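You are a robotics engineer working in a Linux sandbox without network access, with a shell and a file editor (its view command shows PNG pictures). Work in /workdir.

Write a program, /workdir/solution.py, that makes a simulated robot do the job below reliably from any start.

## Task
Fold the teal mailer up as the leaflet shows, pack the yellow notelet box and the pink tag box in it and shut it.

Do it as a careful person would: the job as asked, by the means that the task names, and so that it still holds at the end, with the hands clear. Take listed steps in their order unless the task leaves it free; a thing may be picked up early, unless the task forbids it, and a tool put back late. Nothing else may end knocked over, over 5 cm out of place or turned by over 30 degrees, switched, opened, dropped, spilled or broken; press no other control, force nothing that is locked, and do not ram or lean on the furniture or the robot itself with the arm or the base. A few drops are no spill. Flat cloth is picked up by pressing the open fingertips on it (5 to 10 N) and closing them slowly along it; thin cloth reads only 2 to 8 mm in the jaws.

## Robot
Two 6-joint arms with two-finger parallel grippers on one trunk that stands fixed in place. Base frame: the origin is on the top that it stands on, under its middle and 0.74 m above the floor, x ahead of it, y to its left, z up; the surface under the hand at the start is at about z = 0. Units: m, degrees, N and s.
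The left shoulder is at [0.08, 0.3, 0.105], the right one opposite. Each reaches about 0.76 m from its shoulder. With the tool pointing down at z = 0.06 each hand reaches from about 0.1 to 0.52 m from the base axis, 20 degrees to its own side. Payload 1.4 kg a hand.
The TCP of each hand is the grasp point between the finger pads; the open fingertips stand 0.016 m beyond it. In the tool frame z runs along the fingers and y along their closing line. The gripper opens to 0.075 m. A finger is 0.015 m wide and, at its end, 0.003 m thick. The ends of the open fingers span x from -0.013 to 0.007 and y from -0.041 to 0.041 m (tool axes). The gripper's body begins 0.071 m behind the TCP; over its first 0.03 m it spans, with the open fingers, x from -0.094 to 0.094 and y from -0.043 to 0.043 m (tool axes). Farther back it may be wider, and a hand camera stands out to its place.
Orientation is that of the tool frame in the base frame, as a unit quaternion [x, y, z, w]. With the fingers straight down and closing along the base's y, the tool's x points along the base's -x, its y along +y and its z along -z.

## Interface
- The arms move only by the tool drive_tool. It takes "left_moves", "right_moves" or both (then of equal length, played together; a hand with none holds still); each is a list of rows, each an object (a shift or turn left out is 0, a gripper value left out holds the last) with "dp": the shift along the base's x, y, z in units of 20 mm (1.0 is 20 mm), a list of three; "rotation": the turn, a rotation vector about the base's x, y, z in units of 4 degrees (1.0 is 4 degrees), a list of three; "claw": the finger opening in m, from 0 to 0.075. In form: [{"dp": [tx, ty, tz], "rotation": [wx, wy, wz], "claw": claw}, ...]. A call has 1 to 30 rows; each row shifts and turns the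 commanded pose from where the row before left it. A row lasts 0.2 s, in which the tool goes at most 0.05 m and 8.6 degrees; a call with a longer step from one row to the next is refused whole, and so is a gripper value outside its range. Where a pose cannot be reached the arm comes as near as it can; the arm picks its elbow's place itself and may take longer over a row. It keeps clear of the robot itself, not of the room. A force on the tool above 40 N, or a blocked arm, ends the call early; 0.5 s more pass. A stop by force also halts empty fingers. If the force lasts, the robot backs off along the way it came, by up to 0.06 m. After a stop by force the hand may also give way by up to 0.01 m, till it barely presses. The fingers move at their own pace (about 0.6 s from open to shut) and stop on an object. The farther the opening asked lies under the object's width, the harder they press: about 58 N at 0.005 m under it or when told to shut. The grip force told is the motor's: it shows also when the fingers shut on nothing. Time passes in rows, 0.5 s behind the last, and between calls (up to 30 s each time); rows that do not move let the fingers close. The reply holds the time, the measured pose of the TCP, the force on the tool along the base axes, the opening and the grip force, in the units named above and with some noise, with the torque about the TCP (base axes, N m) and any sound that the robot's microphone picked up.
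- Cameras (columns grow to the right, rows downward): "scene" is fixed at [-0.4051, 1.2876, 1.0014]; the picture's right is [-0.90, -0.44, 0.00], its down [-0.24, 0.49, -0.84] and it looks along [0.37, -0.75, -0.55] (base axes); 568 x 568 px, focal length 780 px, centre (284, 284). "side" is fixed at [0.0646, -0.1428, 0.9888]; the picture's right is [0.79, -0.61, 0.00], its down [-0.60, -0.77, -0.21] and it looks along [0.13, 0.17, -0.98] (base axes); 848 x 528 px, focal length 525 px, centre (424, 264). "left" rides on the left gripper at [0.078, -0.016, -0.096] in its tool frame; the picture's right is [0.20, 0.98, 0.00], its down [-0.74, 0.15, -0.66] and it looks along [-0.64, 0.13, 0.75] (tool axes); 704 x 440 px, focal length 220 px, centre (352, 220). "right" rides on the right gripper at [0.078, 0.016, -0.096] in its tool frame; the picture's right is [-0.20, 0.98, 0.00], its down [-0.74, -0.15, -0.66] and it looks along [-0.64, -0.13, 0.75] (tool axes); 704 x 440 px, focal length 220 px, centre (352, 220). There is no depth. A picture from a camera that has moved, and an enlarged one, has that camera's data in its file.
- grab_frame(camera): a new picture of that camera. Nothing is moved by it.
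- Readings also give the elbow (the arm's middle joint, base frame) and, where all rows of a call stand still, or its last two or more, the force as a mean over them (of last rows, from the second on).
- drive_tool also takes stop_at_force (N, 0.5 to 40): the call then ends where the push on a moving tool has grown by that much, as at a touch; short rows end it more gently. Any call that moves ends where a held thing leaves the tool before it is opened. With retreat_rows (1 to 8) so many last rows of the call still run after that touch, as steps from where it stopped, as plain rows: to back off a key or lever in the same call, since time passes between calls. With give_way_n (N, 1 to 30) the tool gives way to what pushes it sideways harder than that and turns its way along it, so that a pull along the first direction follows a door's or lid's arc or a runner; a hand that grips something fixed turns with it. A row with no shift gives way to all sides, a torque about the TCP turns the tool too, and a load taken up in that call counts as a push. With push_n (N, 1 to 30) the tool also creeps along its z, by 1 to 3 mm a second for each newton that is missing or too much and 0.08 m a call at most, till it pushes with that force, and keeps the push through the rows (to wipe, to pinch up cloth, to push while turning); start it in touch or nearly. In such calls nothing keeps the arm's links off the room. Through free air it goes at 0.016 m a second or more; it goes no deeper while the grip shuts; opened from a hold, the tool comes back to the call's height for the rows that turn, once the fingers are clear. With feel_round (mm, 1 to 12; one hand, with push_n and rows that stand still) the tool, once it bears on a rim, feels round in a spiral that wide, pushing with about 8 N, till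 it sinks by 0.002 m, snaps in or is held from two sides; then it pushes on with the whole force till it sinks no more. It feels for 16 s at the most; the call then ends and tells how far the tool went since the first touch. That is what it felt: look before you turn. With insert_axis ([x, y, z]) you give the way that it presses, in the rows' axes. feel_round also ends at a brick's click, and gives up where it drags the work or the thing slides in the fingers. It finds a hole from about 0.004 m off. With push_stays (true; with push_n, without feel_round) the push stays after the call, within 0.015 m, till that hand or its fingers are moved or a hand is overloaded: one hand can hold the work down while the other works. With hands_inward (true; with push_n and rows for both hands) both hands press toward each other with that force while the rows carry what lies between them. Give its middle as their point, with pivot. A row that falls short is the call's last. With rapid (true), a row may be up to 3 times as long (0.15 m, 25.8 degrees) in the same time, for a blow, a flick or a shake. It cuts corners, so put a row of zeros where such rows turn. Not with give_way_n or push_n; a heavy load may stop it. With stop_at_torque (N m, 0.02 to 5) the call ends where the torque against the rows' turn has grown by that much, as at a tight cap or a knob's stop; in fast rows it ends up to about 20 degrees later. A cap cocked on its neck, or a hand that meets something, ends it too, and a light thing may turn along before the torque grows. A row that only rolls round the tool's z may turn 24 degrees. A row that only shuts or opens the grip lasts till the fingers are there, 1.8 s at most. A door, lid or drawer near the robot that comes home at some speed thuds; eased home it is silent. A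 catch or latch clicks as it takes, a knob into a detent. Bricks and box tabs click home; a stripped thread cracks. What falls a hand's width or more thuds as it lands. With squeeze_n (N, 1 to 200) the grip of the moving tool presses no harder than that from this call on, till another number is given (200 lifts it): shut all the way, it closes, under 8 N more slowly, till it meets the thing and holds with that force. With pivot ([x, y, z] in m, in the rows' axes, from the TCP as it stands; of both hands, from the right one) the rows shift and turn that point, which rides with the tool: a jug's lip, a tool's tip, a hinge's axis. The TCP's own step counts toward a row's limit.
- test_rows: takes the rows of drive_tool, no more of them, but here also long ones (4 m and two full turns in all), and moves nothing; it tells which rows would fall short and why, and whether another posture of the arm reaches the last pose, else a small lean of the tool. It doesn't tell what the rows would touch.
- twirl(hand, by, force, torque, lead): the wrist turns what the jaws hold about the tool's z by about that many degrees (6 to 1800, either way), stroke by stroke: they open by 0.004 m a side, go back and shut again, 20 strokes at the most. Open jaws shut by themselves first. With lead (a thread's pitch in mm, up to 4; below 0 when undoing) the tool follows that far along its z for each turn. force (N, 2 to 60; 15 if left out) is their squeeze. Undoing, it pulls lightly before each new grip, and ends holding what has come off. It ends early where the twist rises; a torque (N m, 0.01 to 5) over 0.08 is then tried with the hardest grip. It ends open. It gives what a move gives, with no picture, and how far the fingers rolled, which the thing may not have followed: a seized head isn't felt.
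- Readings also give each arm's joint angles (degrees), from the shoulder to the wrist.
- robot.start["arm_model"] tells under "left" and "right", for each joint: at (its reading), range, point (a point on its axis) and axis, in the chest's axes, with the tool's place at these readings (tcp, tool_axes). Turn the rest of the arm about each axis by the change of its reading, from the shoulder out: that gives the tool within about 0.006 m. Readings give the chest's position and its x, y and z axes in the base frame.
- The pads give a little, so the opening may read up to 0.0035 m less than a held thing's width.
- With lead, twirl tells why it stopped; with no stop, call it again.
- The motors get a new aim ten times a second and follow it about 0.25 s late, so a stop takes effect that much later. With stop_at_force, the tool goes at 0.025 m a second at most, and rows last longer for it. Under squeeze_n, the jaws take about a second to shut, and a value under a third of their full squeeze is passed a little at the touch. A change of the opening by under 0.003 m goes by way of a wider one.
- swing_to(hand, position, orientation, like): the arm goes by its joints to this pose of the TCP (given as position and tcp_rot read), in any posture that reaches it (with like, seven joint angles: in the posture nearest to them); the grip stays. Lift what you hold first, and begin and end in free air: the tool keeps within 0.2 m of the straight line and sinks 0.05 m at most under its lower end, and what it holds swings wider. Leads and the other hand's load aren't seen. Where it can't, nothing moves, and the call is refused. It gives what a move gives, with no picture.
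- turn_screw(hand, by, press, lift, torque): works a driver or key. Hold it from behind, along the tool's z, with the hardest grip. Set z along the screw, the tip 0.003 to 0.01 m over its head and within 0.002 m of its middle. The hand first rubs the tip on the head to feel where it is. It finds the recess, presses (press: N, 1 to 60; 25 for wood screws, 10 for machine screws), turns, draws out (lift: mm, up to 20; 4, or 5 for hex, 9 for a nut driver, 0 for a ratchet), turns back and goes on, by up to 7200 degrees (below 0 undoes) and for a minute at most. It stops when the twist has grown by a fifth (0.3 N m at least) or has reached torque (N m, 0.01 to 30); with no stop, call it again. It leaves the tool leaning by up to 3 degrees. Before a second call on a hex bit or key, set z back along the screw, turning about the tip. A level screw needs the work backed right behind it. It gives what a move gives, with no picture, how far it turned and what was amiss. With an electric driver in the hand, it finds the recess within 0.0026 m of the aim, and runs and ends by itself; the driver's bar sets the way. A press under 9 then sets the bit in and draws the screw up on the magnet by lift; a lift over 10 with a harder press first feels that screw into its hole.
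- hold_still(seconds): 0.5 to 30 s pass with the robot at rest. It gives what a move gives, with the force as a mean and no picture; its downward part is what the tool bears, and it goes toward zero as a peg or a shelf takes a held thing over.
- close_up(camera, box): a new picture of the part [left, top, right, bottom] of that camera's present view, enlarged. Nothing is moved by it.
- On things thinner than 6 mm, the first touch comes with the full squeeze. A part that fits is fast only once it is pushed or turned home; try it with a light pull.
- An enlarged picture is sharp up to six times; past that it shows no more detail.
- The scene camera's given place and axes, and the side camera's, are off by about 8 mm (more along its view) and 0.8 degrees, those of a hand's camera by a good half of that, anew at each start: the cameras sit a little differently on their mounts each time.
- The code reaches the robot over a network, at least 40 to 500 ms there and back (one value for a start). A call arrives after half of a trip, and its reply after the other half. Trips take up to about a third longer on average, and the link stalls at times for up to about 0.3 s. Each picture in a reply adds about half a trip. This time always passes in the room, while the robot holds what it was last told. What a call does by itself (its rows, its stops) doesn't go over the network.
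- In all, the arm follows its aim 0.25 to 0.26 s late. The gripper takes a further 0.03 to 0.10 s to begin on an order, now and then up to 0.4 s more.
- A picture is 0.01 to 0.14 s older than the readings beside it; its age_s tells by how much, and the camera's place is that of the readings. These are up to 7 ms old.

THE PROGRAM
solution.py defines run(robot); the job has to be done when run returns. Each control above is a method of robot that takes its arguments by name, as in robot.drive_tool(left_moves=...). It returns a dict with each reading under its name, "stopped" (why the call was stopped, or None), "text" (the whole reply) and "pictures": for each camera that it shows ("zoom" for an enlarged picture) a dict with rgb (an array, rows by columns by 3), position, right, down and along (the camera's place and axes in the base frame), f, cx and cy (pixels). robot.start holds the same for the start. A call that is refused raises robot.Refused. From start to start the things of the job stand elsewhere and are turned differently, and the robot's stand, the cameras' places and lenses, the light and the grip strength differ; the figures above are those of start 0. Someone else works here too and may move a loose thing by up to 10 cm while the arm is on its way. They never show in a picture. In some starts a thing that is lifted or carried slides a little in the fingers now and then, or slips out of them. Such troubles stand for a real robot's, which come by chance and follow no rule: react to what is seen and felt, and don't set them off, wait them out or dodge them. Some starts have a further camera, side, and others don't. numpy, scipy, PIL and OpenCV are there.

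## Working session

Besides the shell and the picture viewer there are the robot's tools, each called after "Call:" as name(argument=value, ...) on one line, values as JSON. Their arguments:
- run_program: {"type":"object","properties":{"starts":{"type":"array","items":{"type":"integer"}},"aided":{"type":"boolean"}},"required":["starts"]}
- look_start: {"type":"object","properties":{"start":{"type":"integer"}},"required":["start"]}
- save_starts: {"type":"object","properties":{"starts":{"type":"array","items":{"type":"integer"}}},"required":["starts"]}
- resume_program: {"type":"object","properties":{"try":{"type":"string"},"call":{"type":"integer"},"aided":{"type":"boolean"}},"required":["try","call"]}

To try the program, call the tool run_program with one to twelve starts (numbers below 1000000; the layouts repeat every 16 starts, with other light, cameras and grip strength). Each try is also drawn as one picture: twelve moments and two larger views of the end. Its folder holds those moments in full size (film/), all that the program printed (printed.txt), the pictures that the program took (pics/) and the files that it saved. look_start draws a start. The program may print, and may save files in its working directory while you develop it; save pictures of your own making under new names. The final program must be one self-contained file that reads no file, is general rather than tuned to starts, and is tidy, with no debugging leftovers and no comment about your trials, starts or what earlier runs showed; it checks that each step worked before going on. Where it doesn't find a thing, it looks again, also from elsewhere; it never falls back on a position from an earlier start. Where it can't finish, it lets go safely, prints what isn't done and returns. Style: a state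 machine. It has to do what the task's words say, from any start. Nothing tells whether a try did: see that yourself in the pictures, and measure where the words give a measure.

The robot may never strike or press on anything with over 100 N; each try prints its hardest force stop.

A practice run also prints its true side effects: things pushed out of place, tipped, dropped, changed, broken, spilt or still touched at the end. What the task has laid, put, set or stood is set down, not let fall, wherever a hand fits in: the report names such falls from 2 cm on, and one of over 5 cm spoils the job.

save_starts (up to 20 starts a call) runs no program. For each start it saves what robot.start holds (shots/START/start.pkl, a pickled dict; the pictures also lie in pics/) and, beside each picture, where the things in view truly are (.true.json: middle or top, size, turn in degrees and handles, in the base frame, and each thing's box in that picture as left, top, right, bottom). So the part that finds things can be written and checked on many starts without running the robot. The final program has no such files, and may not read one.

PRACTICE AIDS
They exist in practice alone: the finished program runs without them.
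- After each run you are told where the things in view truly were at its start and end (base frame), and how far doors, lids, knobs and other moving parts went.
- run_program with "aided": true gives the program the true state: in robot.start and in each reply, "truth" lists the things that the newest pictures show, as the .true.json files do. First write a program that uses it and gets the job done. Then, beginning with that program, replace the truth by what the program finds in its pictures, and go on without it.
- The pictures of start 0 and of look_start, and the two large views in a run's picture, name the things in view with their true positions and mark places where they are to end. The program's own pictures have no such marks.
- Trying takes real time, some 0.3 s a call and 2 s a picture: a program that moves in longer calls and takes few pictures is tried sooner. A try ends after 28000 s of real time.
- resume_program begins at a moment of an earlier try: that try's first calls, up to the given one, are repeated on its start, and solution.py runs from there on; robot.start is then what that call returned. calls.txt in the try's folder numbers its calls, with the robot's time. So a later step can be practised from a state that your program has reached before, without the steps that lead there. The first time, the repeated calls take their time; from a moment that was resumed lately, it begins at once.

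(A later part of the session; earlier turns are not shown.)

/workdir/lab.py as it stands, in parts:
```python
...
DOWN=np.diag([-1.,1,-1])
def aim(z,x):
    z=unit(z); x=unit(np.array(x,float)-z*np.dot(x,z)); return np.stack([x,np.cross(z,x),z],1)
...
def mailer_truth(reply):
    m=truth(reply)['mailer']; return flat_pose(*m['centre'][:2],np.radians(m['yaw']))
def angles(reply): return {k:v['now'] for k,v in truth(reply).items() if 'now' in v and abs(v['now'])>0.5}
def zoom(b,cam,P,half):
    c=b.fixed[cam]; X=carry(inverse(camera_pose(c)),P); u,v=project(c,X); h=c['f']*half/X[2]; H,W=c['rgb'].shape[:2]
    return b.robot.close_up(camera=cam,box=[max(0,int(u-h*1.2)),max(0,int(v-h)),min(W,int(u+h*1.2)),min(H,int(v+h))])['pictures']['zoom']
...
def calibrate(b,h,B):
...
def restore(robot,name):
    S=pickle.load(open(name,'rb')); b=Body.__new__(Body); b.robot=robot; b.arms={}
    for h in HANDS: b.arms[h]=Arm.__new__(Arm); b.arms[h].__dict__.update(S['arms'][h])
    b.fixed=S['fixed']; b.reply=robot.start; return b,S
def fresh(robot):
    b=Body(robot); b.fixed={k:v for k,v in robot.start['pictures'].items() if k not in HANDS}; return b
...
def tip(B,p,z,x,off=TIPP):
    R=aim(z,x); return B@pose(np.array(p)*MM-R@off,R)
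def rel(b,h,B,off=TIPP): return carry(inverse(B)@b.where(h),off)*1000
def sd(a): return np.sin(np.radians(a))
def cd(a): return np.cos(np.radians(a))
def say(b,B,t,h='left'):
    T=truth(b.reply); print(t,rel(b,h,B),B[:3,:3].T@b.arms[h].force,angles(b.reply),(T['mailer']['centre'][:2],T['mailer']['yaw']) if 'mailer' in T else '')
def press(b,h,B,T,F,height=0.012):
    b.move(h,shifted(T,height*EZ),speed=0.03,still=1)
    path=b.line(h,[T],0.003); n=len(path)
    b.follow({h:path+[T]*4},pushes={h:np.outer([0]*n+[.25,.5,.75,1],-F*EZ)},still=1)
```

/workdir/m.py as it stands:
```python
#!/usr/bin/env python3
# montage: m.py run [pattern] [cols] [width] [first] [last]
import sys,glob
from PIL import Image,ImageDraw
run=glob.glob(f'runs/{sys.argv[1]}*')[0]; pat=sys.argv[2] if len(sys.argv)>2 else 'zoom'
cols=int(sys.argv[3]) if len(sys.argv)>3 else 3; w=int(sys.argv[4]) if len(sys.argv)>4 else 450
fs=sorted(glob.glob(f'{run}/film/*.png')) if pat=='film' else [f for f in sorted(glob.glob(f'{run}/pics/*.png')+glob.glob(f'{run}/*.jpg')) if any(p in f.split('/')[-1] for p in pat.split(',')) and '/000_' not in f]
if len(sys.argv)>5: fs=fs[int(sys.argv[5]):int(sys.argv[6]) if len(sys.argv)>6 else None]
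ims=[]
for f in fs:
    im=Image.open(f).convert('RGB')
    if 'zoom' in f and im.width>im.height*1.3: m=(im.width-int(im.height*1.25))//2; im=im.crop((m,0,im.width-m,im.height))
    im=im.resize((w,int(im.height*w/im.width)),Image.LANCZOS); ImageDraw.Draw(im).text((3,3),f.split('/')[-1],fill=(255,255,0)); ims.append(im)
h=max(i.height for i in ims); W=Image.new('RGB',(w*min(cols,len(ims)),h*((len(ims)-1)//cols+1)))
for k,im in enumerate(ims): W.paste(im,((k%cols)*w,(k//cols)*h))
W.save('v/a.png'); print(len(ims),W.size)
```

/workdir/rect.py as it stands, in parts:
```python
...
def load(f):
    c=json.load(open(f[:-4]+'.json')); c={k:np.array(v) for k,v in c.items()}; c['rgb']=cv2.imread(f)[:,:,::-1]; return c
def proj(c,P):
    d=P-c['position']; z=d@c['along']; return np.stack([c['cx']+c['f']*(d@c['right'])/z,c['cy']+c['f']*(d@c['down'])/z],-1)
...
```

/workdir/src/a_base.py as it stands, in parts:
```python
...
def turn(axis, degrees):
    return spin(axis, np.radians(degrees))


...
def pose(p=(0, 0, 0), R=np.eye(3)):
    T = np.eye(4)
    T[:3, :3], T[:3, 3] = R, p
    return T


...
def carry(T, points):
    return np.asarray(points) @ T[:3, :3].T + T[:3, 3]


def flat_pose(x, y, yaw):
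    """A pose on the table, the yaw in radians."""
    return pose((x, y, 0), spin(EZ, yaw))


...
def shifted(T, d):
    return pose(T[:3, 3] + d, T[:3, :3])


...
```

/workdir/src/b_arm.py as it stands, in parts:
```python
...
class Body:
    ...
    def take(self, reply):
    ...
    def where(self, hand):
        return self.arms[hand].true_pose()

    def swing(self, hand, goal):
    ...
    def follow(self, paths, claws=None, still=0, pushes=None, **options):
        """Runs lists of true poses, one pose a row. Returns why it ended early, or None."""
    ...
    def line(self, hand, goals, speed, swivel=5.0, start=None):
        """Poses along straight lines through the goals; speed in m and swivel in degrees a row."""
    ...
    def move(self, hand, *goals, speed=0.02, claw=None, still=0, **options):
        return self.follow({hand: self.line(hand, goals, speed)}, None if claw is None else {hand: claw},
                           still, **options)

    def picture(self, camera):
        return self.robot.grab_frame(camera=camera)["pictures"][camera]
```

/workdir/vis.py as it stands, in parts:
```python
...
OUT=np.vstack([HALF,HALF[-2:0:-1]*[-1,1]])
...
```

```bash
cd /workdir; cat runs/012_start6/solution.py; python3 -c "
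import json
d=json.load(open('shots/0/pics/000_side.true.json')) if __import__('os').path.exists('shots/0/pics/000_side.true.json') else None
print(json.dumps(d)[:5000])
"; ls shots/0 shots/0/*
```

```text
import sys; sys.path.insert(0,'/workdir')
from lab import *
def run(robot):
    b,S=restore(robot,'/workdir/runs/006_start6/state.pkl'); B=flat_pose(0.148,0.029,np.radians(-101.8)); R=B[:3,:3]
    hz=(-sd(35),0,-cd(35))
    b.move('right',tip(B,(55,170,30),hz,(0,-1,0)),speed=0.03)
    press(b,'right',B,tip(B,(55,170,2),hz,(0,-1,0)),15)
    zoom(b,'side',carry(B,(-0.11,0.18,0.02)),0.05)
    W=lambda: angles(b.reply).get('left lid wing',0)
    F=lambda: (R.T@b.arms['left'].force)[::2]
    P=lambda: rel(b,'left',B)[::2]
    L=lambda u,w,t: tip(B,(u,178,w),(sd(t),0,-cd(t)),(0,-1,0))
    arc=lambda a,r,t: L(-77-r*cd(a),r*sd(a)-1,t)
    for t0,N in ((8,6),(0,7),(-5,7),(4,9)):
        b.move('left',L(-140,30,t0),speed=0.03)
        press(b,'left',B,L(-135,-3,t0),3); o=f'{t0} down{P()}'
        b.follow({'left':b.line('left',[L(-127,-2,t0)],0.002)},pushes={'left':R@[N,0,-2]},still=1); p=P(); o+=f' push{p}{F()}'
        r=-77-p[0]; ok=abs(r-50)<4
        for A in ([0,0,0,0],[1,2,3,4],[5,6,7,8],[10,12,14,16],[19,22,25,28],[32,36,40,44]):
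            if not ok: break
            b.follow({'left':[arc(a,r,t0+a*0.4) for a in A]},pushes={'left':[R@(N*np.array([cd(a),0,-sd(a)])+1*np.array([sd(a),0,cd(a)])) for a in A]}); p=P(); o+=f' |{p}{F()} {W()}'
            ok=np.hypot(p[0]+77,p[1])>r-6
        print(o)
        if ok: break
    if not ok: return
    zoom(b,'side',carry(B,(-0.11,0.18,0.02)),0.05)
    b.follow({'left':b.line('left',[L(-140,30,30)],0.006)}); print('off',W())
    b.take(robot.hold_still(seconds=10)); print('10s',W())
    for goal in (75,100,125,150):
        a0=max(W()-18,4); T=lambda a: 62-max(0,a-90)*0.4
        b.move('left',arc(a0,65,62),arc(a0,40,62),speed=0.01); o=''
        AA=np.linspace(a0,goal-4,4)
        for a1,a2 in zip(AA,AA[1:]):
            b.follow({'left':[arc(a,40,T(a)) for a in np.linspace(a1,a2,6)[1:]]},pushes={'left':R@[sd(a2),0,cd(a2)]},still=1); o+=f'{F()} {W()} '
        if goal==125: zoom(b,'side',carry(B,(-0.08,0.18,0.02)),0.06)
        b.follow({'left':[arc(a,40,T(a)) for a in np.linspace(goal,max(goal-85,10),12)]}); o+=f' released {W()}'
        b.take(robot.hold_still(seconds=15)); print(goal,o,'15s',W())
    keep(b,'state.pkl')
{"time_s": 0.0, "things": [{"name": "teal mailer", "centre": [0.135, 0.119, 0.002], "size": [0.176, 0.113, 0.003], "yaw": -82.0, "tilt": 0, "foot_top_z": [0.0, 0.003], "box": [321, 199, 427, 301]}, {"name": "yellow notelet box", "centre": [0.249, 0.361, 0.009], "size": [0.1, 0.056, 0.017], "yaw": -37.0, "tilt": 0, "foot_top_z": [0.0, 0.017], "box": [322, 109, 373, 139]}, {"name": "teal mailer inside", "top": [0.139, 0.12, 0.003], "size": [0.132, 0.086], "yaw": -82.0}, {"name": "pink tag box", "centre": [0.207, -0.167, 0.009], "size": [0.085, 0.046, 0.017], "yaw": -45.0, "tilt": 0, "foot_top_z": [0.0, 0.017], "box": [472, 328, 521, 359]},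 {"name": "teal mailer left lid wing", "centre": [0.291, 0.239, 0.002], "handles": [[0.3, 0.26, 0.002]], "moves": "turns", "axis": [0.99, 0.13, 0.0], "pivot": [0.291, 0.218, 0.002], "now": 0.0, "shut_open": [90.0, 0.0], "box": [384, 139, 423, 182]}, {"name": "teal mailer tuck flap", "centre": [0.382, 0.152, 0.002], "handles": [[0.4, 0.154, 0.002]], "moves": "turns", "axis": [0.13, -0.99, 0.0], "pivot": [0.357, 0.149, 0.002], "now": -0.0, "shut_open": [90.0, 0.0], "box": [428, 136, 493, 196]}, {"name": "teal mailer lid", "centre": [0.303, 0.141, 0.002], "moves": "turns", "axis": [0.13, -0.99, 0.0], "pivot": [0.248, 0.134, 0.002], "now": -0.0, "shut_open": [90.0, 0.0], "box": [388, 147, 482, 235]}, {"name": "teal mailer left back ear", "centre": [0.204, 0.239, 0.002], "handles": [[0.197, 0.258, 0.002]], "moves": "turns", "axis": [0.99, 0.13, 0.0], "pivot": [0.209, 0.215, 0.002], "now": 0.0, "shut_open": [90.0, 0.0], "box": [349, 169, 384, 199]}, {"name": "mailer leaflet", "centre": [0.577, 0.103, 0.133], "size": [0.42, 0.193, 0.265], "yaw": -78.0, "tilt": 0, "foot_top_z": [0.0, 0.265], "box": [443, 0, 725, 224]}, {"name": "teal mailer back wall", "centre": [0.22, 0.13, 0.002], "moves": "turns", "axis": [0.13, -0.99, 0.0], "pivot": [0.191, 0.127, 0.002], "now": -0.0, "shut_open": [90.0, 0.0], "box": [364, 180, 446, 259]}, {"name": "teal mailer right lid wing", "centre": [0.317, 0.044, 0.002], "handles": [[0.331, 0.026, 0.002]], "moves": "turns", "axis": [-0.99, -0.13, 0.0], "pivot": [0.311, 0.065, 0.002], "now": 0.0, "shut_open": [90.0, 0.0], "box": [444, 200, 491, 239]}, {"name": "teal mailer left wall top", "centre": [0.115, 0.268, 0.002], "moves": "turns", "axis": [0.99, 0.13, 0.0], "pivot": [0.116, 0.264, 0.002], "now": 0.0, "shut_open": [90.0, 0.0], "box": [300, 178, 342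, 217]}, {"name": "teal mailer left outer wall", "centre": [0.119, 0.236, 0.002], "moves": "turns", "axis": [0.99, 0.13, 0.0], "pivot": [0.123, 0.207, 0.002], "now": -0.0, "shut_open": [90.0, 0.0], "box": [301, 179, 363, 238]}, {"name": "teal mailer left inner wall", "centre": [0.111, 0.299, 0.002], "handles": [[0.108, 0.32, 0.002]], "moves": "turns", "axis": [0.99, 0.13, 0.0], "pivot": [0.115, 0.271, 0.002], "now": 0.0, "shut_open": [90.0, 0.0], "box": [298, 161, 339, 214]}, {"name": "teal mailer right back ear", "centre": [0.233, 0.021, 0.002], "handles": [[0.231, 0.001, 0.002]], "moves": "turns", "axis": [-0.99, -0.13, 0.0], "pivot": [0.231, 0.046, 0.002], "now": 0.0, "shut_open": [90.0, 0.0], "box": [426, 239, 459, 275]}, {"name": "teal mailer right inner wall", "centre": [0.159, -0.061, 0.002], "handles": [[0.161, -0.081, 0.002]], "moves": "turns", "axis": [-0.99, -0.13, 0.0], "pivot": [0.155, -0.033, 0.002], "now": 0.0, "shut_open": [90.0, 0.0], "box": [410, 284, 469, 344]}]}
shots/0/start.pkl

shots/0:
pics
start.pkl

shots/0/pics:
000_left.json
000_left.png
000_left.true.json
000_right.json
000_right.png
000_right.true.json
000_scene.json
000_scene.png
000_scene.true.json
000_side.json
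000_side.png
000_side.true.json
```

```bash
cd /workdir; cat > solution.py <<'EOF'
import sys; sys.path.insert(0,'/workdir')
from lab import *
def run(robot):
    b,S=restore(robot,'/workdir/runs/006_start6/state.pkl'); B=flat_pose(0.148,0.029,np.radians(-101.8)); R=B[:3,:3]
    hz=(-sd(35),0,-cd(35))
    b.move('right',tip(B,(55,170,30),hz,(0,-1,0)),speed=0.03)
    press(b,'right',B,tip(B,(55,170,2),hz,(0,-1,0)),15)
    zoom(b,'side',carry(B,(-0.11,0.18,0.02)),0.05)
    W=lambda: angles(b.reply).get('left lid wing',0)
    F=lambda: (R.T@b.arms['left'].force)[::2]
    P=lambda: rel(b,'left',B)[::2]
    L=lambda u,w,t: tip(B,(u,178,w),(sd(t),0,-cd(t)),(0,-1,0))
    arc=lambda a,r,t: L(-77-r*cd(a),r*sd(a)-1,t)
    def wait(t): b.take(robot.hold_still(seconds=t))
    for t0,N in ((0,7),(-5,7),(4,9),(0,9)):
        b.move('left',L(-140,30,t0),speed=0.03)
        press(b,'left',B,L(-135,-3,t0),3); o=f'{t0} down{P()}'
        b.follow({'left':b.line('left',[L(-127,-2,t0)],0.002)},pushes={'left':R@[N,0,-2]},still=1); p=P(); o+=f' push{p}'
        r=-77-p[0]; ok=abs(r-50)<4
        for A in ([0,0,0,0],[1,2,3,4],[5,6,7,8],[10,12,14,16],[19,22,25,28],[32,36,40,44]):
            if not ok: break
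            b.follow({'left':[arc(a,r,t0+a*0.2) for a in A]},pushes={'left':[R@(N*np.array([1,0,0])+1*np.array([sd(a),0,cd(a)])) *cd(a*1.3) for a in A]}); p=P(); o+=f' |{p} {W()}'
            ok=np.hypot(p[0]+77,p[1])>r-6 or W()>25
        print(o)
        if ok: break
    if not ok: return
    b.follow({'left':b.line('left',[L(-100,26,10),L(-80,30,15)],0.003)}); print('up',W())
    T=lambda a: 15
    def go(a0,a1,push=1): b.follow({'left':[arc(a,38,T(a)) for a in np.linspace(a0,a1,12)[1:]]},pushes={'left':R@[sd(a1),0,cd(a1)]*push},still=1)
    go(85,120); o=f'{W()}'; go(120,40,0); print('quick',o,'->',W())
    go(50,120); o=f'{W()}'; wait(30); wait(30); o+=f' {W()}'; go(120,40,0); print('held 60s',o,'->',W())
    for k in range(3):
        go(50,120); o=W(); go(120,40,0); print('again',o,'->',W())
    go(50,160); print(W(),F())
    for f in (3,8,15):
        b.follow({'left':[arc(172,38,15)]*4},pushes={'left':-f*EZ},still=1); print(f,W(),F())
    zoom(b,'side',carry(B,(-0.06,0.18,0.02)),0.06)
    go(165,65,0); print('flat ->',W())
    go(65,160); b.follow({'left':[arc(172,38,15)]*4},pushes={'left':-15*EZ},still=1); wait(30); print(W()); go(165,65,0); print('flat 30s ->',W())
    wait(30); wait(30); print('later',W())
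    b.move('left',arc(65,85,10),L(-60,85,5),L(-50,38,5),speed=0.01)
    for u in (-75,-85,-95,-105):
        b.move('left',L(u,36 if u>-100 else 25,0),speed=0.005,still=1); o=W(); b.move('left',L(-55,38,0),speed=0.01); print('opened to',o,'->',W())
EOF
```

```text
(no output)
```

Call:
resume_program(try="runs/006_start6", call=36, aided=true)

```text
start 6: the program ran to its end; ended at 349 s after 57 calls; force stops 0; side effects: order box lid is still touched; picture: runs/014_start6/film.png
truly, at the start (base frame, m): teal mailer middle [0.148, 0.029, 0.002], turned -102.0 degrees; yellow notelet box middle [0.258, 0.342, 0.009], turned -118.0 degrees; teal mailer inside top [0.152, 0.028, 0.003], turned -102.0 degrees; pink tag box middle [0.237, -0.314, 0.009], turned 84.0 degrees; teal mailer left lid wing middle [0.335, 0.09, 0.002], turned to 0.0 degrees (shut 90.0, open 0.0); teal mailer right lid wing middle [0.295, -0.102, 0.002], turned to 0.0 degrees (shut 90.0, open 0.0); teal mailer left back ear middle [0.253, 0.119, 0.002], turned to 0.0 degrees (shut 90.0, open 0.0); teal mailer left inner wall middle [0.185, 0.206, 0.002], turned to 0.0 degrees (shut 90.0, open 0.0); teal mailer left wall top middle [0.179, 0.175, 0.002], turned to 0.0 degrees (shut 90.0, open 0.0); teal mailer left outer wall middle [0.172, 0.144, 0.002], turned to -0.0 degrees (shut 90.0, open 0.0); teal mailer tuck flap middle [0.393, -0.022, 0.002], turned to -0.0 degrees (shut 90.0, open 0.0); teal mailer right back ear middle [0.208, -0.096, 0.002], turned to 0.0 degrees (shut 90.0, open 0.0); mailer leaflet middle [0.556, 0.011, 0.133], turned -80.0 degrees; teal mailer lid middle [0.314, -0.006, 0.002], turned to -0.0 degrees (shut 90.0, open 0.0);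 teal mailer right inner wall middle [0.111, -0.149, 0.002], turned to 0.0 degrees (shut 90.0, open 0.0); teal mailer back wall middle [0.232, 0.011, 0.002], turned to -0.0 degrees (shut 90.0, open 0.0)
truly, at the end (base frame, m): teal mailer middle [0.148, 0.029, 0.002], turned -102.0 degrees; yellow notelet box middle [0.258, 0.342, 0.009], turned -118.0 degrees; teal mailer inside top [0.152, 0.028, 0.003], turned -102.0 degrees; pink tag box middle [0.237, -0.314, 0.009], turned 84.0 degrees; teal mailer right lid wing middle [0.295, -0.102, 0.002], turned to 0.4 degrees (shut 90.0, open 0.0); teal mailer left lid wing middle [0.333, 0.078, 0.021], turned to 64.8 degrees (shut 90.0, open 0.0); teal mailer lid middle [0.314, -0.006, 0.001], turned to 0.1 degrees (shut 90.0, open 0.0); teal mailer right back ear middle [0.208, -0.096, 0.002], turned to 0.2 degrees (shut 90.0, open 0.0); teal mailer tuck flap middle [0.393, -0.022, 0.002], turned to 0.2 degrees (shut 90.0, open 0.0); teal mailer back wall middle [0.232, 0.012, 0.002], turned to -0.1 degrees (shut 90.0, open 0.0); teal mailer left back ear middle [0.253, 0.119, 0.002], turned to 0.1 degrees (shut 90.0, open 0.0); teal mailer right outer wall middle [0.124, -0.086, 0.002], turned to 0.0 degrees (shut 90.0, open 0.0); teal mailer right wall top middle [0.118, -0.118, 0.002], turned to -0.0 degrees (shut 90.0, open 0.0); teal mailer left outer wall middle [0.172, 0.144, 0.002], turned to -0.0 degrees (shut 90.0, open 0.0); teal mailer right inner wall middle [0.111, -0.149, 0.002], turned to 0.0 degrees (shut 90.0, open 0.0); teal mailer left wall top middle [0.179, 0.176, 0.002], turned to -0.0 degrees (shut 90.0, open 0.0)
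truly, parts that move: teal mailer left lid wing turns from 90 (shut) to 0 (open) degrees: 0 at the start, 0 to 172 on the way, 64.8 at the end; teal mailer right lid wing turns from 90 (shut) to 0 (open) degrees: 0 at the start, 0 to 0.4 on the way, 0.4 at the end; teal mailer left back ear turns from 90 (shut) to 0 (open) degrees: 0 at the start, 0 to 0.2 on the way, 0.1 at the end; teal mailer left inner wall turns from 90 (shut) to 0 (open) degrees: 0 at the start, 0 to 0 on the way, -0 at the end; teal mailer left wall top turns from 90 (shut) to 0 (open) degrees: 0 at the start, 0 to 0 on the way, -0 at the end; teal mailer left outer wall turns from 90 (shut) to 0 (open) degrees: -0 at the start, -0 to -0 on the way, -0 at the end; teal mailer tuck flap turns from 90 (shut) to 0 (open) degrees: -0 at the start, -0 to 0.3 on the way, 0.2 at the end; teal mailer right back ear turns from 90 (shut) to 0 (open) degrees: 0 at the start, 0 to 0.2 on the way, 0.2 at the end
0 down[-135.    -1.6] push[-128.    -1.7] |[-128.1   -0.8] 1.1 |[-128.1   -0.1] 1.6 |[-127.4    5.3] 8.6 |[-126.5    8.9] 13.4 |[-102.3   25.9] 4.8
-5 down[-134.3   -1.6] push[-129.    -1.6] |[-129.3   -0.3] 6.1 |[-129.1   -0.9] 6.4 |[-127.9    4. ] 11.9 |[-126.2   11.4] 21.0 |[-120.    22.9] 36.6 |[-111.3   32.7] 53.1
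up 43.9
quick 123.2 -> 63.1
held 60s 124.7 130.1 -> 77.2
again 126.2 -> 77.2
again 125.4 -> 77.2
again 125.8 -> 77.2
164.3 [-1.6  2.6]
3 172.0 [-2.2  4.5]
8 172.0 [-5.2 10.2]
15 172.0 [-2.9 17.1]
flat -> 100.9
172.0
flat 30s -> 103.7
later 103.6
opened to 85.0 -> 84.8
opened to 73.7 -> 83.8
opened to 58.7 -> 83.8
opened to 33.2 -> 64.8
```

```bash
cd /workdir
cat rect.py; ls v | head -50
```

```text
import json,numpy as np,cv2
from dev import *
def load(f):
    c=json.load(open(f[:-4]+'.json')); c={k:np.array(v) for k,v in c.items()}; c['rgb']=cv2.imread(f)[:,:,::-1]; return c
def proj(c,P):
    d=P-c['position']; z=d@c['along']; return np.stack([c['cx']+c['f']*(d@c['right'])/z,c['cy']+c['f']*(d@c['down'])/z],-1)
if __name__=='__main__':
    c0=np.array([0.135,0.119,0.003]); R=Rz(-82.4)
    S=3
    u,v=np.meshgrid(np.arange(-30*S,230*S)/S/1000,np.arange(290*S,-130*S,-1)/S/1000)
    P=c0+np.stack([u,v,0*u],-1)@R.T
    out=None
    for k in range(1,6):
        c=load(f'runs/004_start0/pics/00{k}_zoom.png'); q=proj(c,P).astype(np.float32)-0.5
        im=cv2.remap(np.ascontiguousarray(c['rgb']),q[...,0],q[...,1],cv2.INTER_CUBIC)
        m=(q[...,0]>3)&(q[...,0]<844)&(q[...,1]>3)&(q[...,1]<524)
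        out=im if out is None else np.where(m[...,None],im,out)
    cv2.imwrite('v/rect.png',out[:,:,::-1])
a.png
f11.png
f13.png
f15.png
f17.png
f19.png
f21.png
f23.png
f25.png
f27.png
f29.png
f31.png
f33.png
f36.png
f38.png
f40.png
f42.png
f44.png
f46.png
f48.png
f50.png
f52.png
f54.png
f56.png
f58.png
f60.png
f62.png
f7.png
f9.png
leaf.png
rect.png
scene.png
side0.png
side1.png
side2.png
side3.png
```

```bash
cd /workdir; cat > top.py <<'EOF'
import json,numpy as np,cv2,sys
from rect import load,proj
from vis import OUT
S=0.34
def one(s):
    x,y=np.meshgrid(np.arange(800,-300,-1/S)/1000,np.arange(700,-700,-1/S)/1000,indexing='ij')
    P=np.stack([x,y,0*x],-1); out=None
    for cam in ('scene','side'):
        c=load(f'shots/{s}/pics/000_{cam}.png'); q=proj(c,P).astype(np.float32)-0.5
        im=cv2.remap(np.ascontiguousarray(c['rgb']),q[...,0],q[...,1],cv2.INTER_LINEAR); H,W=c['rgb'].shape[:2]
        m=(q[...,0]>1)&(q[...,0]<W-2)&(q[...,1]>1)&(q[...,1]<H-2)
        out=im if out is None else np.where(m[...,None],im,out)
    out=np.ascontiguousarray(out[:,:,::-1])
    px=lambda p:np.stack([(700-p[...,1]*1000)*S,(800-p[...,0]*1000)*S],-1).astype(np.int32)
    T={}
    for cam in ('scene','side','left','right'):
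        for t in json.load(open(f'shots/{s}/pics/000_{cam}.true.json'))['things']: T[t['name']]=t
    def poly(t,pts,col):
        a=np.radians(t['yaw']); R=np.array([[np.cos(a),-np.sin(a)],[np.sin(a),np.cos(a)]]); cv2.polylines(out,[px(pts@R.T+t['centre'][:2])],True,col,1,cv2.LINE_AA)
    poly(T['teal mailer'],OUT,(255,255,0))
    for n in ('yellow notelet box','pink tag box','mailer leaflet'):
        if n in T: poly(T[n],np.array([[1,1],[1,-1],[-1,-1],[-1,1]])*T[n]['size'][:2]/2,(0,0,255))
    for p in ((0,0),(.06,.3),(.06,-.3)): cv2.circle(out,tuple(px(np.array(p)).tolist()),int(50*S),(0,255,0),1)
    cv2.putText(out,str(s),(5,20),0,0.7,(0,255,255),2); return out
a=int(sys.argv[1]); ims=[one(s) for s in range(a,a+8)]+[]
ims.append(ims[0]*0)
cv2.imwrite('v/a.png',np.vstack([np.hstack(ims[k:k+3]) for k in (0,3,6)]))
EOF
python3 top.py 0; cp v/a.png v/t0.png; python3 top.py 8; cp v/a.png v/t1.png
```

```text
(no output)
```

View /workdir/v/t0.png

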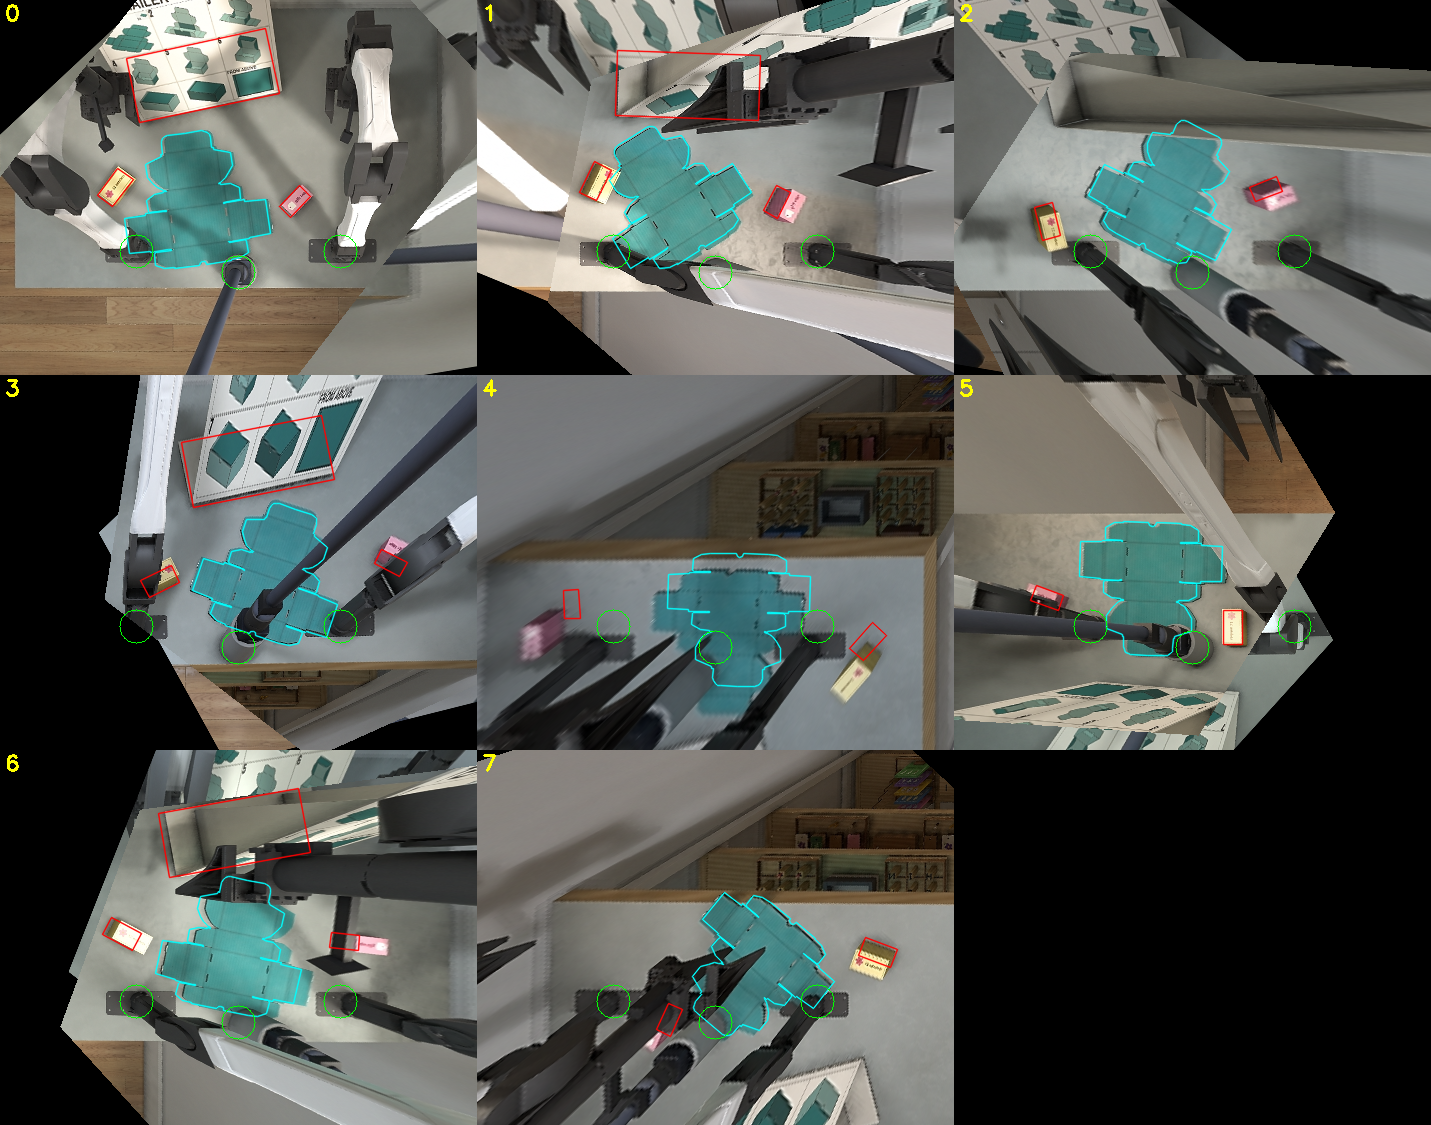

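View /workdir/v/t1.png

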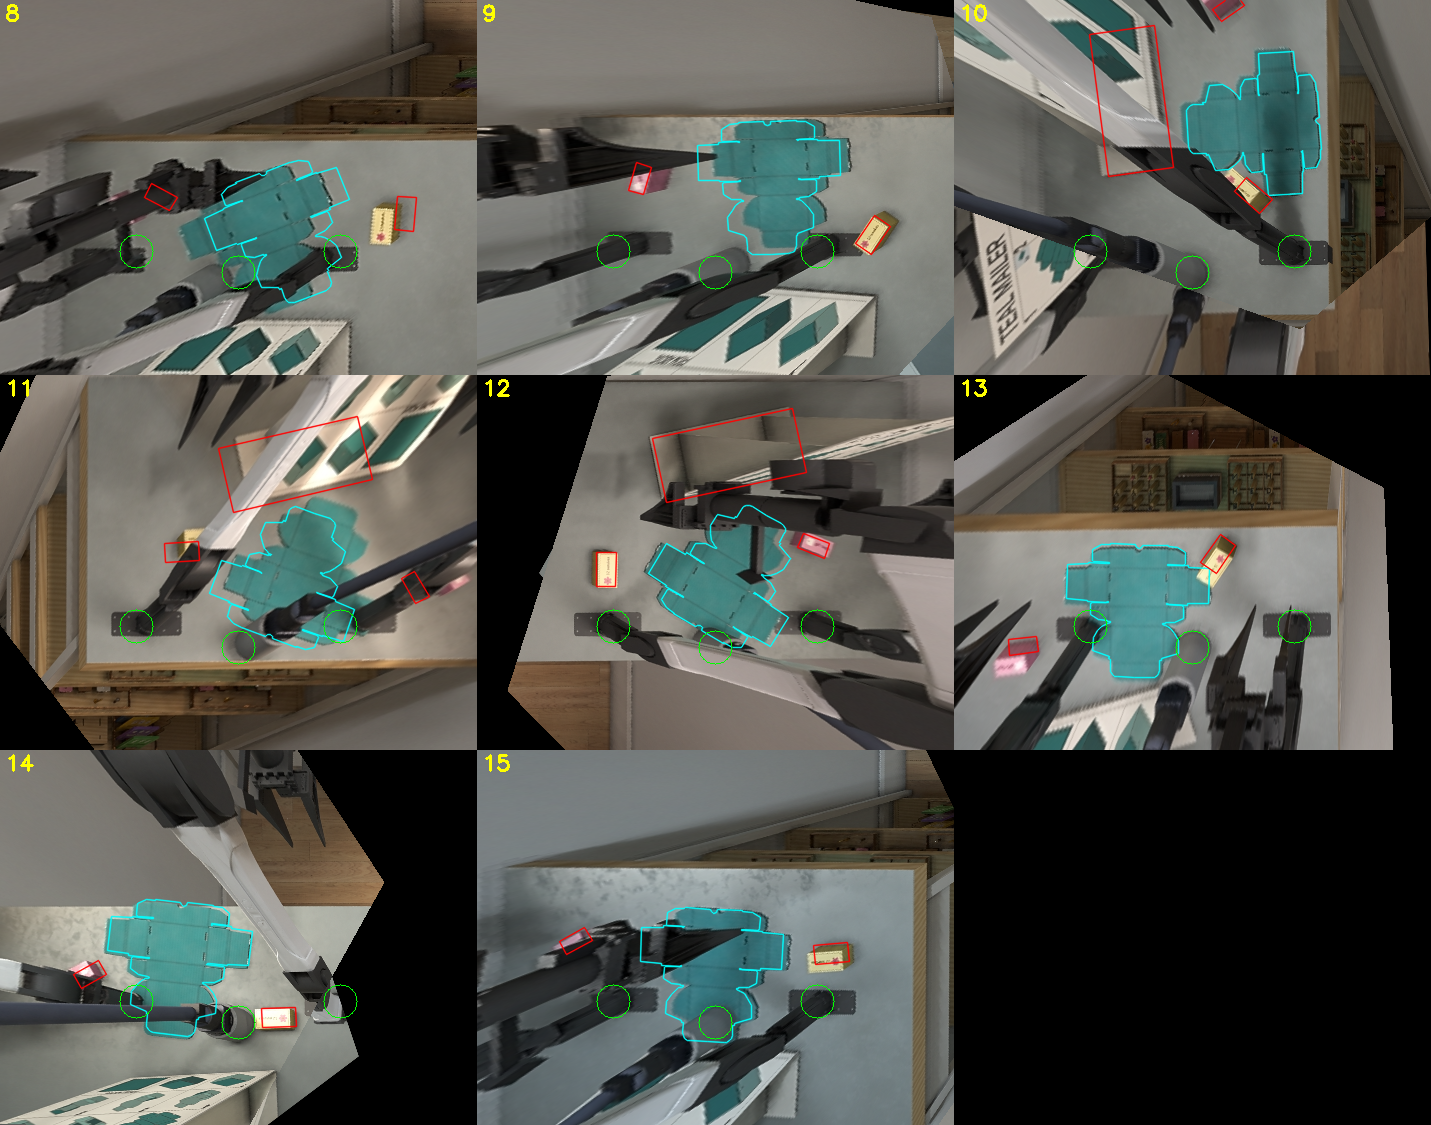

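```bash
cd /workdir; python3 - <<'EOF'
import json,numpy as np
np.set_printoptions(suppress=True,linewidth=200,precision=0)
for s in range(16):
    T={}
    for cam in ('scene','side','left','right'):
        for t in json.load(open(f'shots/{s}/pics/000_{cam}.true.json'))['things']: T[t['name']]=t
    m=T['teal mailer']; a=np.radians(m['yaw']); R=np.array([[np.cos(a),-np.sin(a)],[np.sin(a),np.cos(a)]])
    o=f"{s} {m['centre'][:2]} {m['yaw']}"
    for n in ('yellow notelet box','pink tag box','mailer leaflet'):
        if n in T: t=T[n]; o+=f" | {n[:4]} {np.array(t['centre'][:2])*1000} rel {(np.array(t['centre'][:2])-m['centre'][:2])@R*1000} {t['yaw']:.0f}"+(f" {t['size']}" if 'leaf' in n else '')
    print(o)
EOF
cat > solution.py <<'EOF'
import sys; sys.path.insert(0,'/workdir')
from lab import *
def run(robot):
    b=fresh(robot); B=mailer_truth(robot.start); R=B[:3,:3]
    b.swing('left',pose((0.25,0.33,0.15),DOWN))
    calibrate(b,'right',B@pose((0,-0.06,0))@pose((0,0.06,0)))
    h='right'
    T=tip(B,(0,0,2),(0,0,-1),(1,0.5,0))
    b.move(h,shifted(T,0.03*EZ),speed=0.03,claw=0.07)
    press(b,h,B,T,8); say(b,B,'pressed',h)
    zoom(b,'scene',carry(B,(0,0.1,0.02)),0.2)
    for F in (4,8,15):
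        T2=shifted(T,(0.025,0,0))
        b.follow({h:b.line(h,[T2],0.004,start=T)},pushes={h:-F*EZ},still=1); say(b,B,f'drag {F}',h); T=T2
    b.picture('scene')
    for k in range(4):
        T2=pose(T[:3,3],turn(EZ,15)@T[:3,:3])
        b.follow({h:b.line(h,[T2],0.004,3,start=T)},pushes={h:-8*EZ},still=1); say(b,B,f'turn',h); T=T2
    zoom(b,'scene',carry(B,(0,0.1,0.02)),0.2)
    b.move(h,shifted(T,0.05*EZ),claw=0)
    for y in (0,-0.06,-0.1):
      for name,Rt in (('nat',aim(-EZ,-EY)),('cam-x',aim(-EZ,-EX))):
        b.move(h,pose((0.25,y,0.03),Rt),speed=0.04)
        r=robot.test_rows(right_moves=[{'dp':[-0.5,0,0]}]*30); print(y,name,r['text'][:330])
EOF
```

```text
0 [0.135, 0.119] -82.0 | yell [249. 361.] rel [-224.  147.] -37 | pink [ 207. -167.] rel [293.  31.] -45 | mail [577. 103.] rel [ 77. 435.] -78 [0.42, 0.193, 0.265]
1 [0.165, 0.098] -58.0 | yell [267. 351.] rel [-161.  221.] 154 | pink [ 207. -182.] rel [ 260. -113.] -28 | mail [549.  79.] rel [220. 316.] -92 [0.42, 0.193, 0.265]
2 [0.175, 0.094] -117.0 | yell [149. 425.] rel [-283. -173.] -166 | pink [ 243. -218.] rel [247. 202.] -69
3 [0.145, -0.08] -109.0 | yell [193. 229.] rel [-308.  -55.] 116 | pink [ 248. -449.] rel [315. 218.] 63 | mail [546. -58.] rel [-151.  372.] -79 [0.42, 0.193, 0.265]
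4 [0.16, -0.071] 89.0 | yell [  15. -450.] rel [-381.  138.] 138 | pink [126. 421.] rel [491.  43.] -177
5 [0.251, 0.12] 88.0 | yell [  57. -120.] rel [-247.  186.] -180 | pink [144. 426.] rel [302. 118.] -110
6 [0.148, 0.029] -102.0 | yell [258. 342.] rel [-329.   43.] -118 | pink [ 237. -314.] rel [317. 158.] 84 | mail [556.  11.] rel [-67. 403.] -80 [0.42, 0.193, 0.265]
7 [0.21, -0.158] 51.0 | yell [ 205. -480.] rel [-253. -199.] -110 | pink [  6. 134.] rel [ 99. 342.] -24
8 [0.186, -0.114] 111.0 | yell [ 171. -493.] rel [-348.  150.] -5 | pink [220. 227.] rel [ 306. -154.] 62
9 [0.328, -0.158] 92.0 | yell [ 109. -465.] rel [-299.  230.] -34 | pink [274. 220.] rel [380.  41.] -17
10 [0.437, -0.261] 4.0 | yell [ 225. -180.] rel [-206.   96.] -131 | pink [ 779. -107.] rel [352. 130.] -55 | mail [503. 178.] rel [ 96. 433.] 8 [0.42, 0.193, 0.265]
11 [0.135, -0.13] -110.0 | yell [279. 164.] rel [-326.   35.] 93 | pink [ 175. -521.] rel [354. 171.] 30 | mail [ 538. -169.] rel [-101.  392.] -77 [0.42, 0.193, 0.265]
12 [0.152, -0.011] -121.0 | yell [228. 320.] rel [-323. -105.] -1 | pink [ 298. -290.] rel [164. 269.] -112 | mail [563. -43.] rel [-184.  369.] -78 [0.42, 0.193, 0.265]
13 [0.186, 0.159] 88.0 | yell [274. -77.] rel [-233.  -96.] 145 | pink [  3. 496.] rel [330. 195.] 97
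14 [0.238, 0.17] 84.0 | yell [  13. -121.] rel [-313.  193.] 91 | pink [140. 435.] rel [253. 125.] 119
15 [0.217, 0.009] 87.0 | yell [ 201. -343.] rel [-352.   -2.] 94 | pink [238. 410.] rel [402.   0.] -61
```

Call:
run_program(starts=[15], aided=true)

```text
start 15: the program ran to its end; ended at 93 s after 44 calls; force stops 0; side effects: none; picture: runs/015_start15/film.png
truly, at the start (base frame, m): teal mailer middle [0.217, 0.009, 0.002], turned 87.0 degrees; yellow notelet box middle [0.201, -0.343, 0.009], turned 94.0 degrees; teal mailer inside top [0.213, 0.009, 0.003], turned 87.0 degrees; pink tag box middle [0.238, 0.41, 0.009], turned -61.0 degrees; teal mailer left front ear middle [0.295, -0.105, 0.002], turned to -0.0 degrees (shut 90.0, open 0.0); teal mailer left inner wall middle [0.207, -0.172, 0.002], turned to 0.0 degrees (shut 90.0, open 0.0); teal mailer left wall top middle [0.209, -0.14, 0.002], turned to 0.0 degrees (shut 90.0, open 0.0); teal mailer left outer wall middle [0.21, -0.108, 0.002], turned to -0.0 degrees (shut 90.0, open 0.0); teal mailer right inner wall middle [0.228, 0.191, 0.002], turned to 0.0 degrees (shut 90.0, open 0.0); teal mailer front wall middle [0.302, 0.004, 0.002], turned to 0.0 degrees (shut 90.0, open 0.0); teal mailer right wall top middle [0.226, 0.159, 0.002], turned to 0.0 degrees (shut 90.0, open 0.0); teal mailer left back ear middle [0.127, -0.096, 0.002], turned to 0.0 degrees (shut 90.0, open 0.0); second type tray middle [0.195, 0.3, -0.202], turned 90.0 degrees; teal mailer right outer wall middle [0.224, 0.126, 0.002], turned to -0.0 degrees (shut 90.0, open 0.0); teal mailer right front ear middle [0.308, 0.114, 0.002], turned to -0.0 degrees (shut 90.0, open 0.0); teal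 mailer right back ear middle [0.14, 0.124, 0.002], turned to 0.0 degrees (shut 90.0, open 0.0)
truly, at the end (base frame, m): teal mailer middle [0.257, 0.006, 0.002], turned 84.0 degrees; yellow notelet box middle [0.201, -0.343, 0.009], turned 94.0 degrees; teal mailer inside top [0.253, 0.006, 0.003], turned 84.0 degrees; pink tag box middle [0.238, 0.41, 0.009], turned -61.0 degrees; teal mailer left outer wall middle [0.245, -0.111, 0.002], turned to 0.0 degrees (shut 90.0, open 0.0); teal mailer left wall top middle [0.242, -0.143, 0.002], turned to -0.0 degrees (shut 90.0, open 0.0); teal mailer left inner wall middle [0.239, -0.175, 0.002], turned to 0.0 degrees (shut 90.0, open 0.0); teal mailer left front ear middle [0.33, -0.112, 0.002], turned to 0.0 degrees (shut 90.0, open 0.0); teal mailer left back ear middle [0.162, -0.095, 0.002], turned to 0.0 degrees (shut 90.0, open 0.0); teal mailer front wall middle [0.342, -0.003, 0.002], turned to 0.2 degrees (shut 90.0, open 0.0); teal mailer back wall middle [0.172, 0.015, 0.002], turned to 0.0 degrees (shut 90.0, open 0.0); teal mailer left lid wing middle [0.078, -0.075, 0.002], turned to 0.0 degrees (shut 90.0, open 0.0); teal mailer lid middle [0.089, 0.023, 0.002], turned to -0.0 degrees (shut 90.0, open 0.0); teal mailer right inner wall middle [0.275, 0.187, 0.002], turned to -0.0 degrees (shut 90.0, open 0.0); teal mailer right outer wall middle [0.269, 0.123, 0.002], turned to 0.1 degrees (shut 90.0, open 0.0); teal mailer right wall top middle [0.272, 0.155, 0.002], turned to -0.0 degrees (shut 90.0, open 0.0)
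truly, parts that move: teal mailer left front ear turns from 90 (shut) to 0 (open) degrees: -0 at the start, -0 to -0 on the way, 0 at the end; teal mailer left inner wall turns from 90 (shut) to 0 (open) degrees: 0 at the start, 0 to 0 on the way, 0 at the end; teal mailer left wall top turns from 90 (shut) to 0 (open) degrees: 0 at the start, 0 to 0 on the way, -0 at the end; teal mailer left outer wall turns from 90 (shut) to 0 (open) degrees: -0 at the start, -0 to 0.7 on the way, 0 at the end; teal mailer right inner wall turns from 90 (shut) to 0 (open) degrees: 0 at the start, 0 to 0 on the way, -0 at the end; teal mailer front wall turns from 90 (shut) to 0 (open) degrees: 0 at the start, 0 to 0.2 on the way, 0.2 at the end; teal mailer right wall top turns from 90 (shut) to 0 (open) degrees: 0 at the start, 0 to 0 on the way, -0 at the end; teal mailer left back ear turns from 90 (shut) to 0 (open) degrees: 0 at the start, 0 to 0 on the way, 0 at the end
right cal rms mm 0.6262709779131701 off [ 0.1 -0.1 -0.1  2.7  0.9 -1.2] [ 8.8 -0.2 -4.2] [ 4.4 -0.6  9.6]
pressed [-2.5  7.4  1.1] [ 0.9 -2.3 12.3] {} ([0.217, 0.009], 87.0)
drag 4 [ -4.2 -12.2   2.3] [-1.8  3.9  3.8] {} ([0.231, 0.007], 85.0)
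drag 8 [ -4.6 -29.5   2.3] [-0.9  5.7  7.3] {} ([0.245, 0.006], 84.0)
drag 15 [ -6.9 -37.2   2.7] [-0.1  6.6 16.8] {'left outer wall': 0.7} ([0.251, 0.005], 84.0)
turn [-11.5 -52.3   2.6] [-2.7  5.2  8.7] {} ([0.259, 0.005], 84.0)
turn [-15.5 -60.5   2.3] [-5.9  2.7  9.2] {} ([0.26, 0.005], 84.0)
turn [-13.7 -68.2   2.3] [-5.5  0.2  8.7] {} ([0.26, 0.007], 84.0)
turn [ -8.7 -76.1   1.9] [-5.1 -1.4  8.2] {} ([0.26, 0.011], 85.0)
0 nat right hand would fall short: row 19, 20, 21, 22, 23, 24, 25, 26, 27, 28, 29, 30 (row 19: the arm would meet the robot's body; short by 0.009 m and 0.0 degrees; no clear posture reaches the last pose from here)
0 cam-x right hand would fall short: row 17, 18, 19, 20, 21, 22, 23, 24, 25, 26, 27, 28, 29, 30 (row 17: the arm would meet the robot's body; short by 0.007 m and 0.0 degrees; no clear posture reaches the last pose from here)
-0.06 nat right hand would fall short: row 19, 20, 21, 22, 23, 24, 25, 26, 27, 28, 29, 30 (row 19: the arm would meet the robot's body; short by 0.008 m and 0.0 degrees; no clear posture reaches the last pose from here; it does with the tool turned by [22.0, -21.0, 0.0] degrees about the base axes)
-0.06 cam-x right hand would fall short: row 17, 18, 19, 20, 21, 22, 23, 24, 25, 26, 27, 28, 29, 30 (row 17: the arm would meet the robot's body; short by 0.009 m and 0.0 degrees; no clear posture reaches the last pose from here; it does with the tool turned by [30.0, -2.0, 1.0] degrees about the base axes)
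-0.1 nat right hand would fall short: row 19, 20, 21, 22, 23, 24, 25, 26, 27, 28, 29, 30 (row 19: the arm would meet the robot's body; short by 0.008 m and 0.0 degrees; no clear posture reaches the last pose from here; it does with the tool turned by [0.0, -15.0, -1.0] degrees about the base axes)
-0.1 cam-x right hand would fall short: row 27, 28, 29, 30 (row 27: the arm would meet the robot's body; short by 0.004 m and 0.0 degrees; no clear posture reaches the last pose from here; it does with the tool turned by [1.0, 15.0, 1.0] degrees about the base axes)
```

```bash
cd /workdir; python3 m.py 015 zoom,scene 3 480
```

```text
3 (1440, 480)
```

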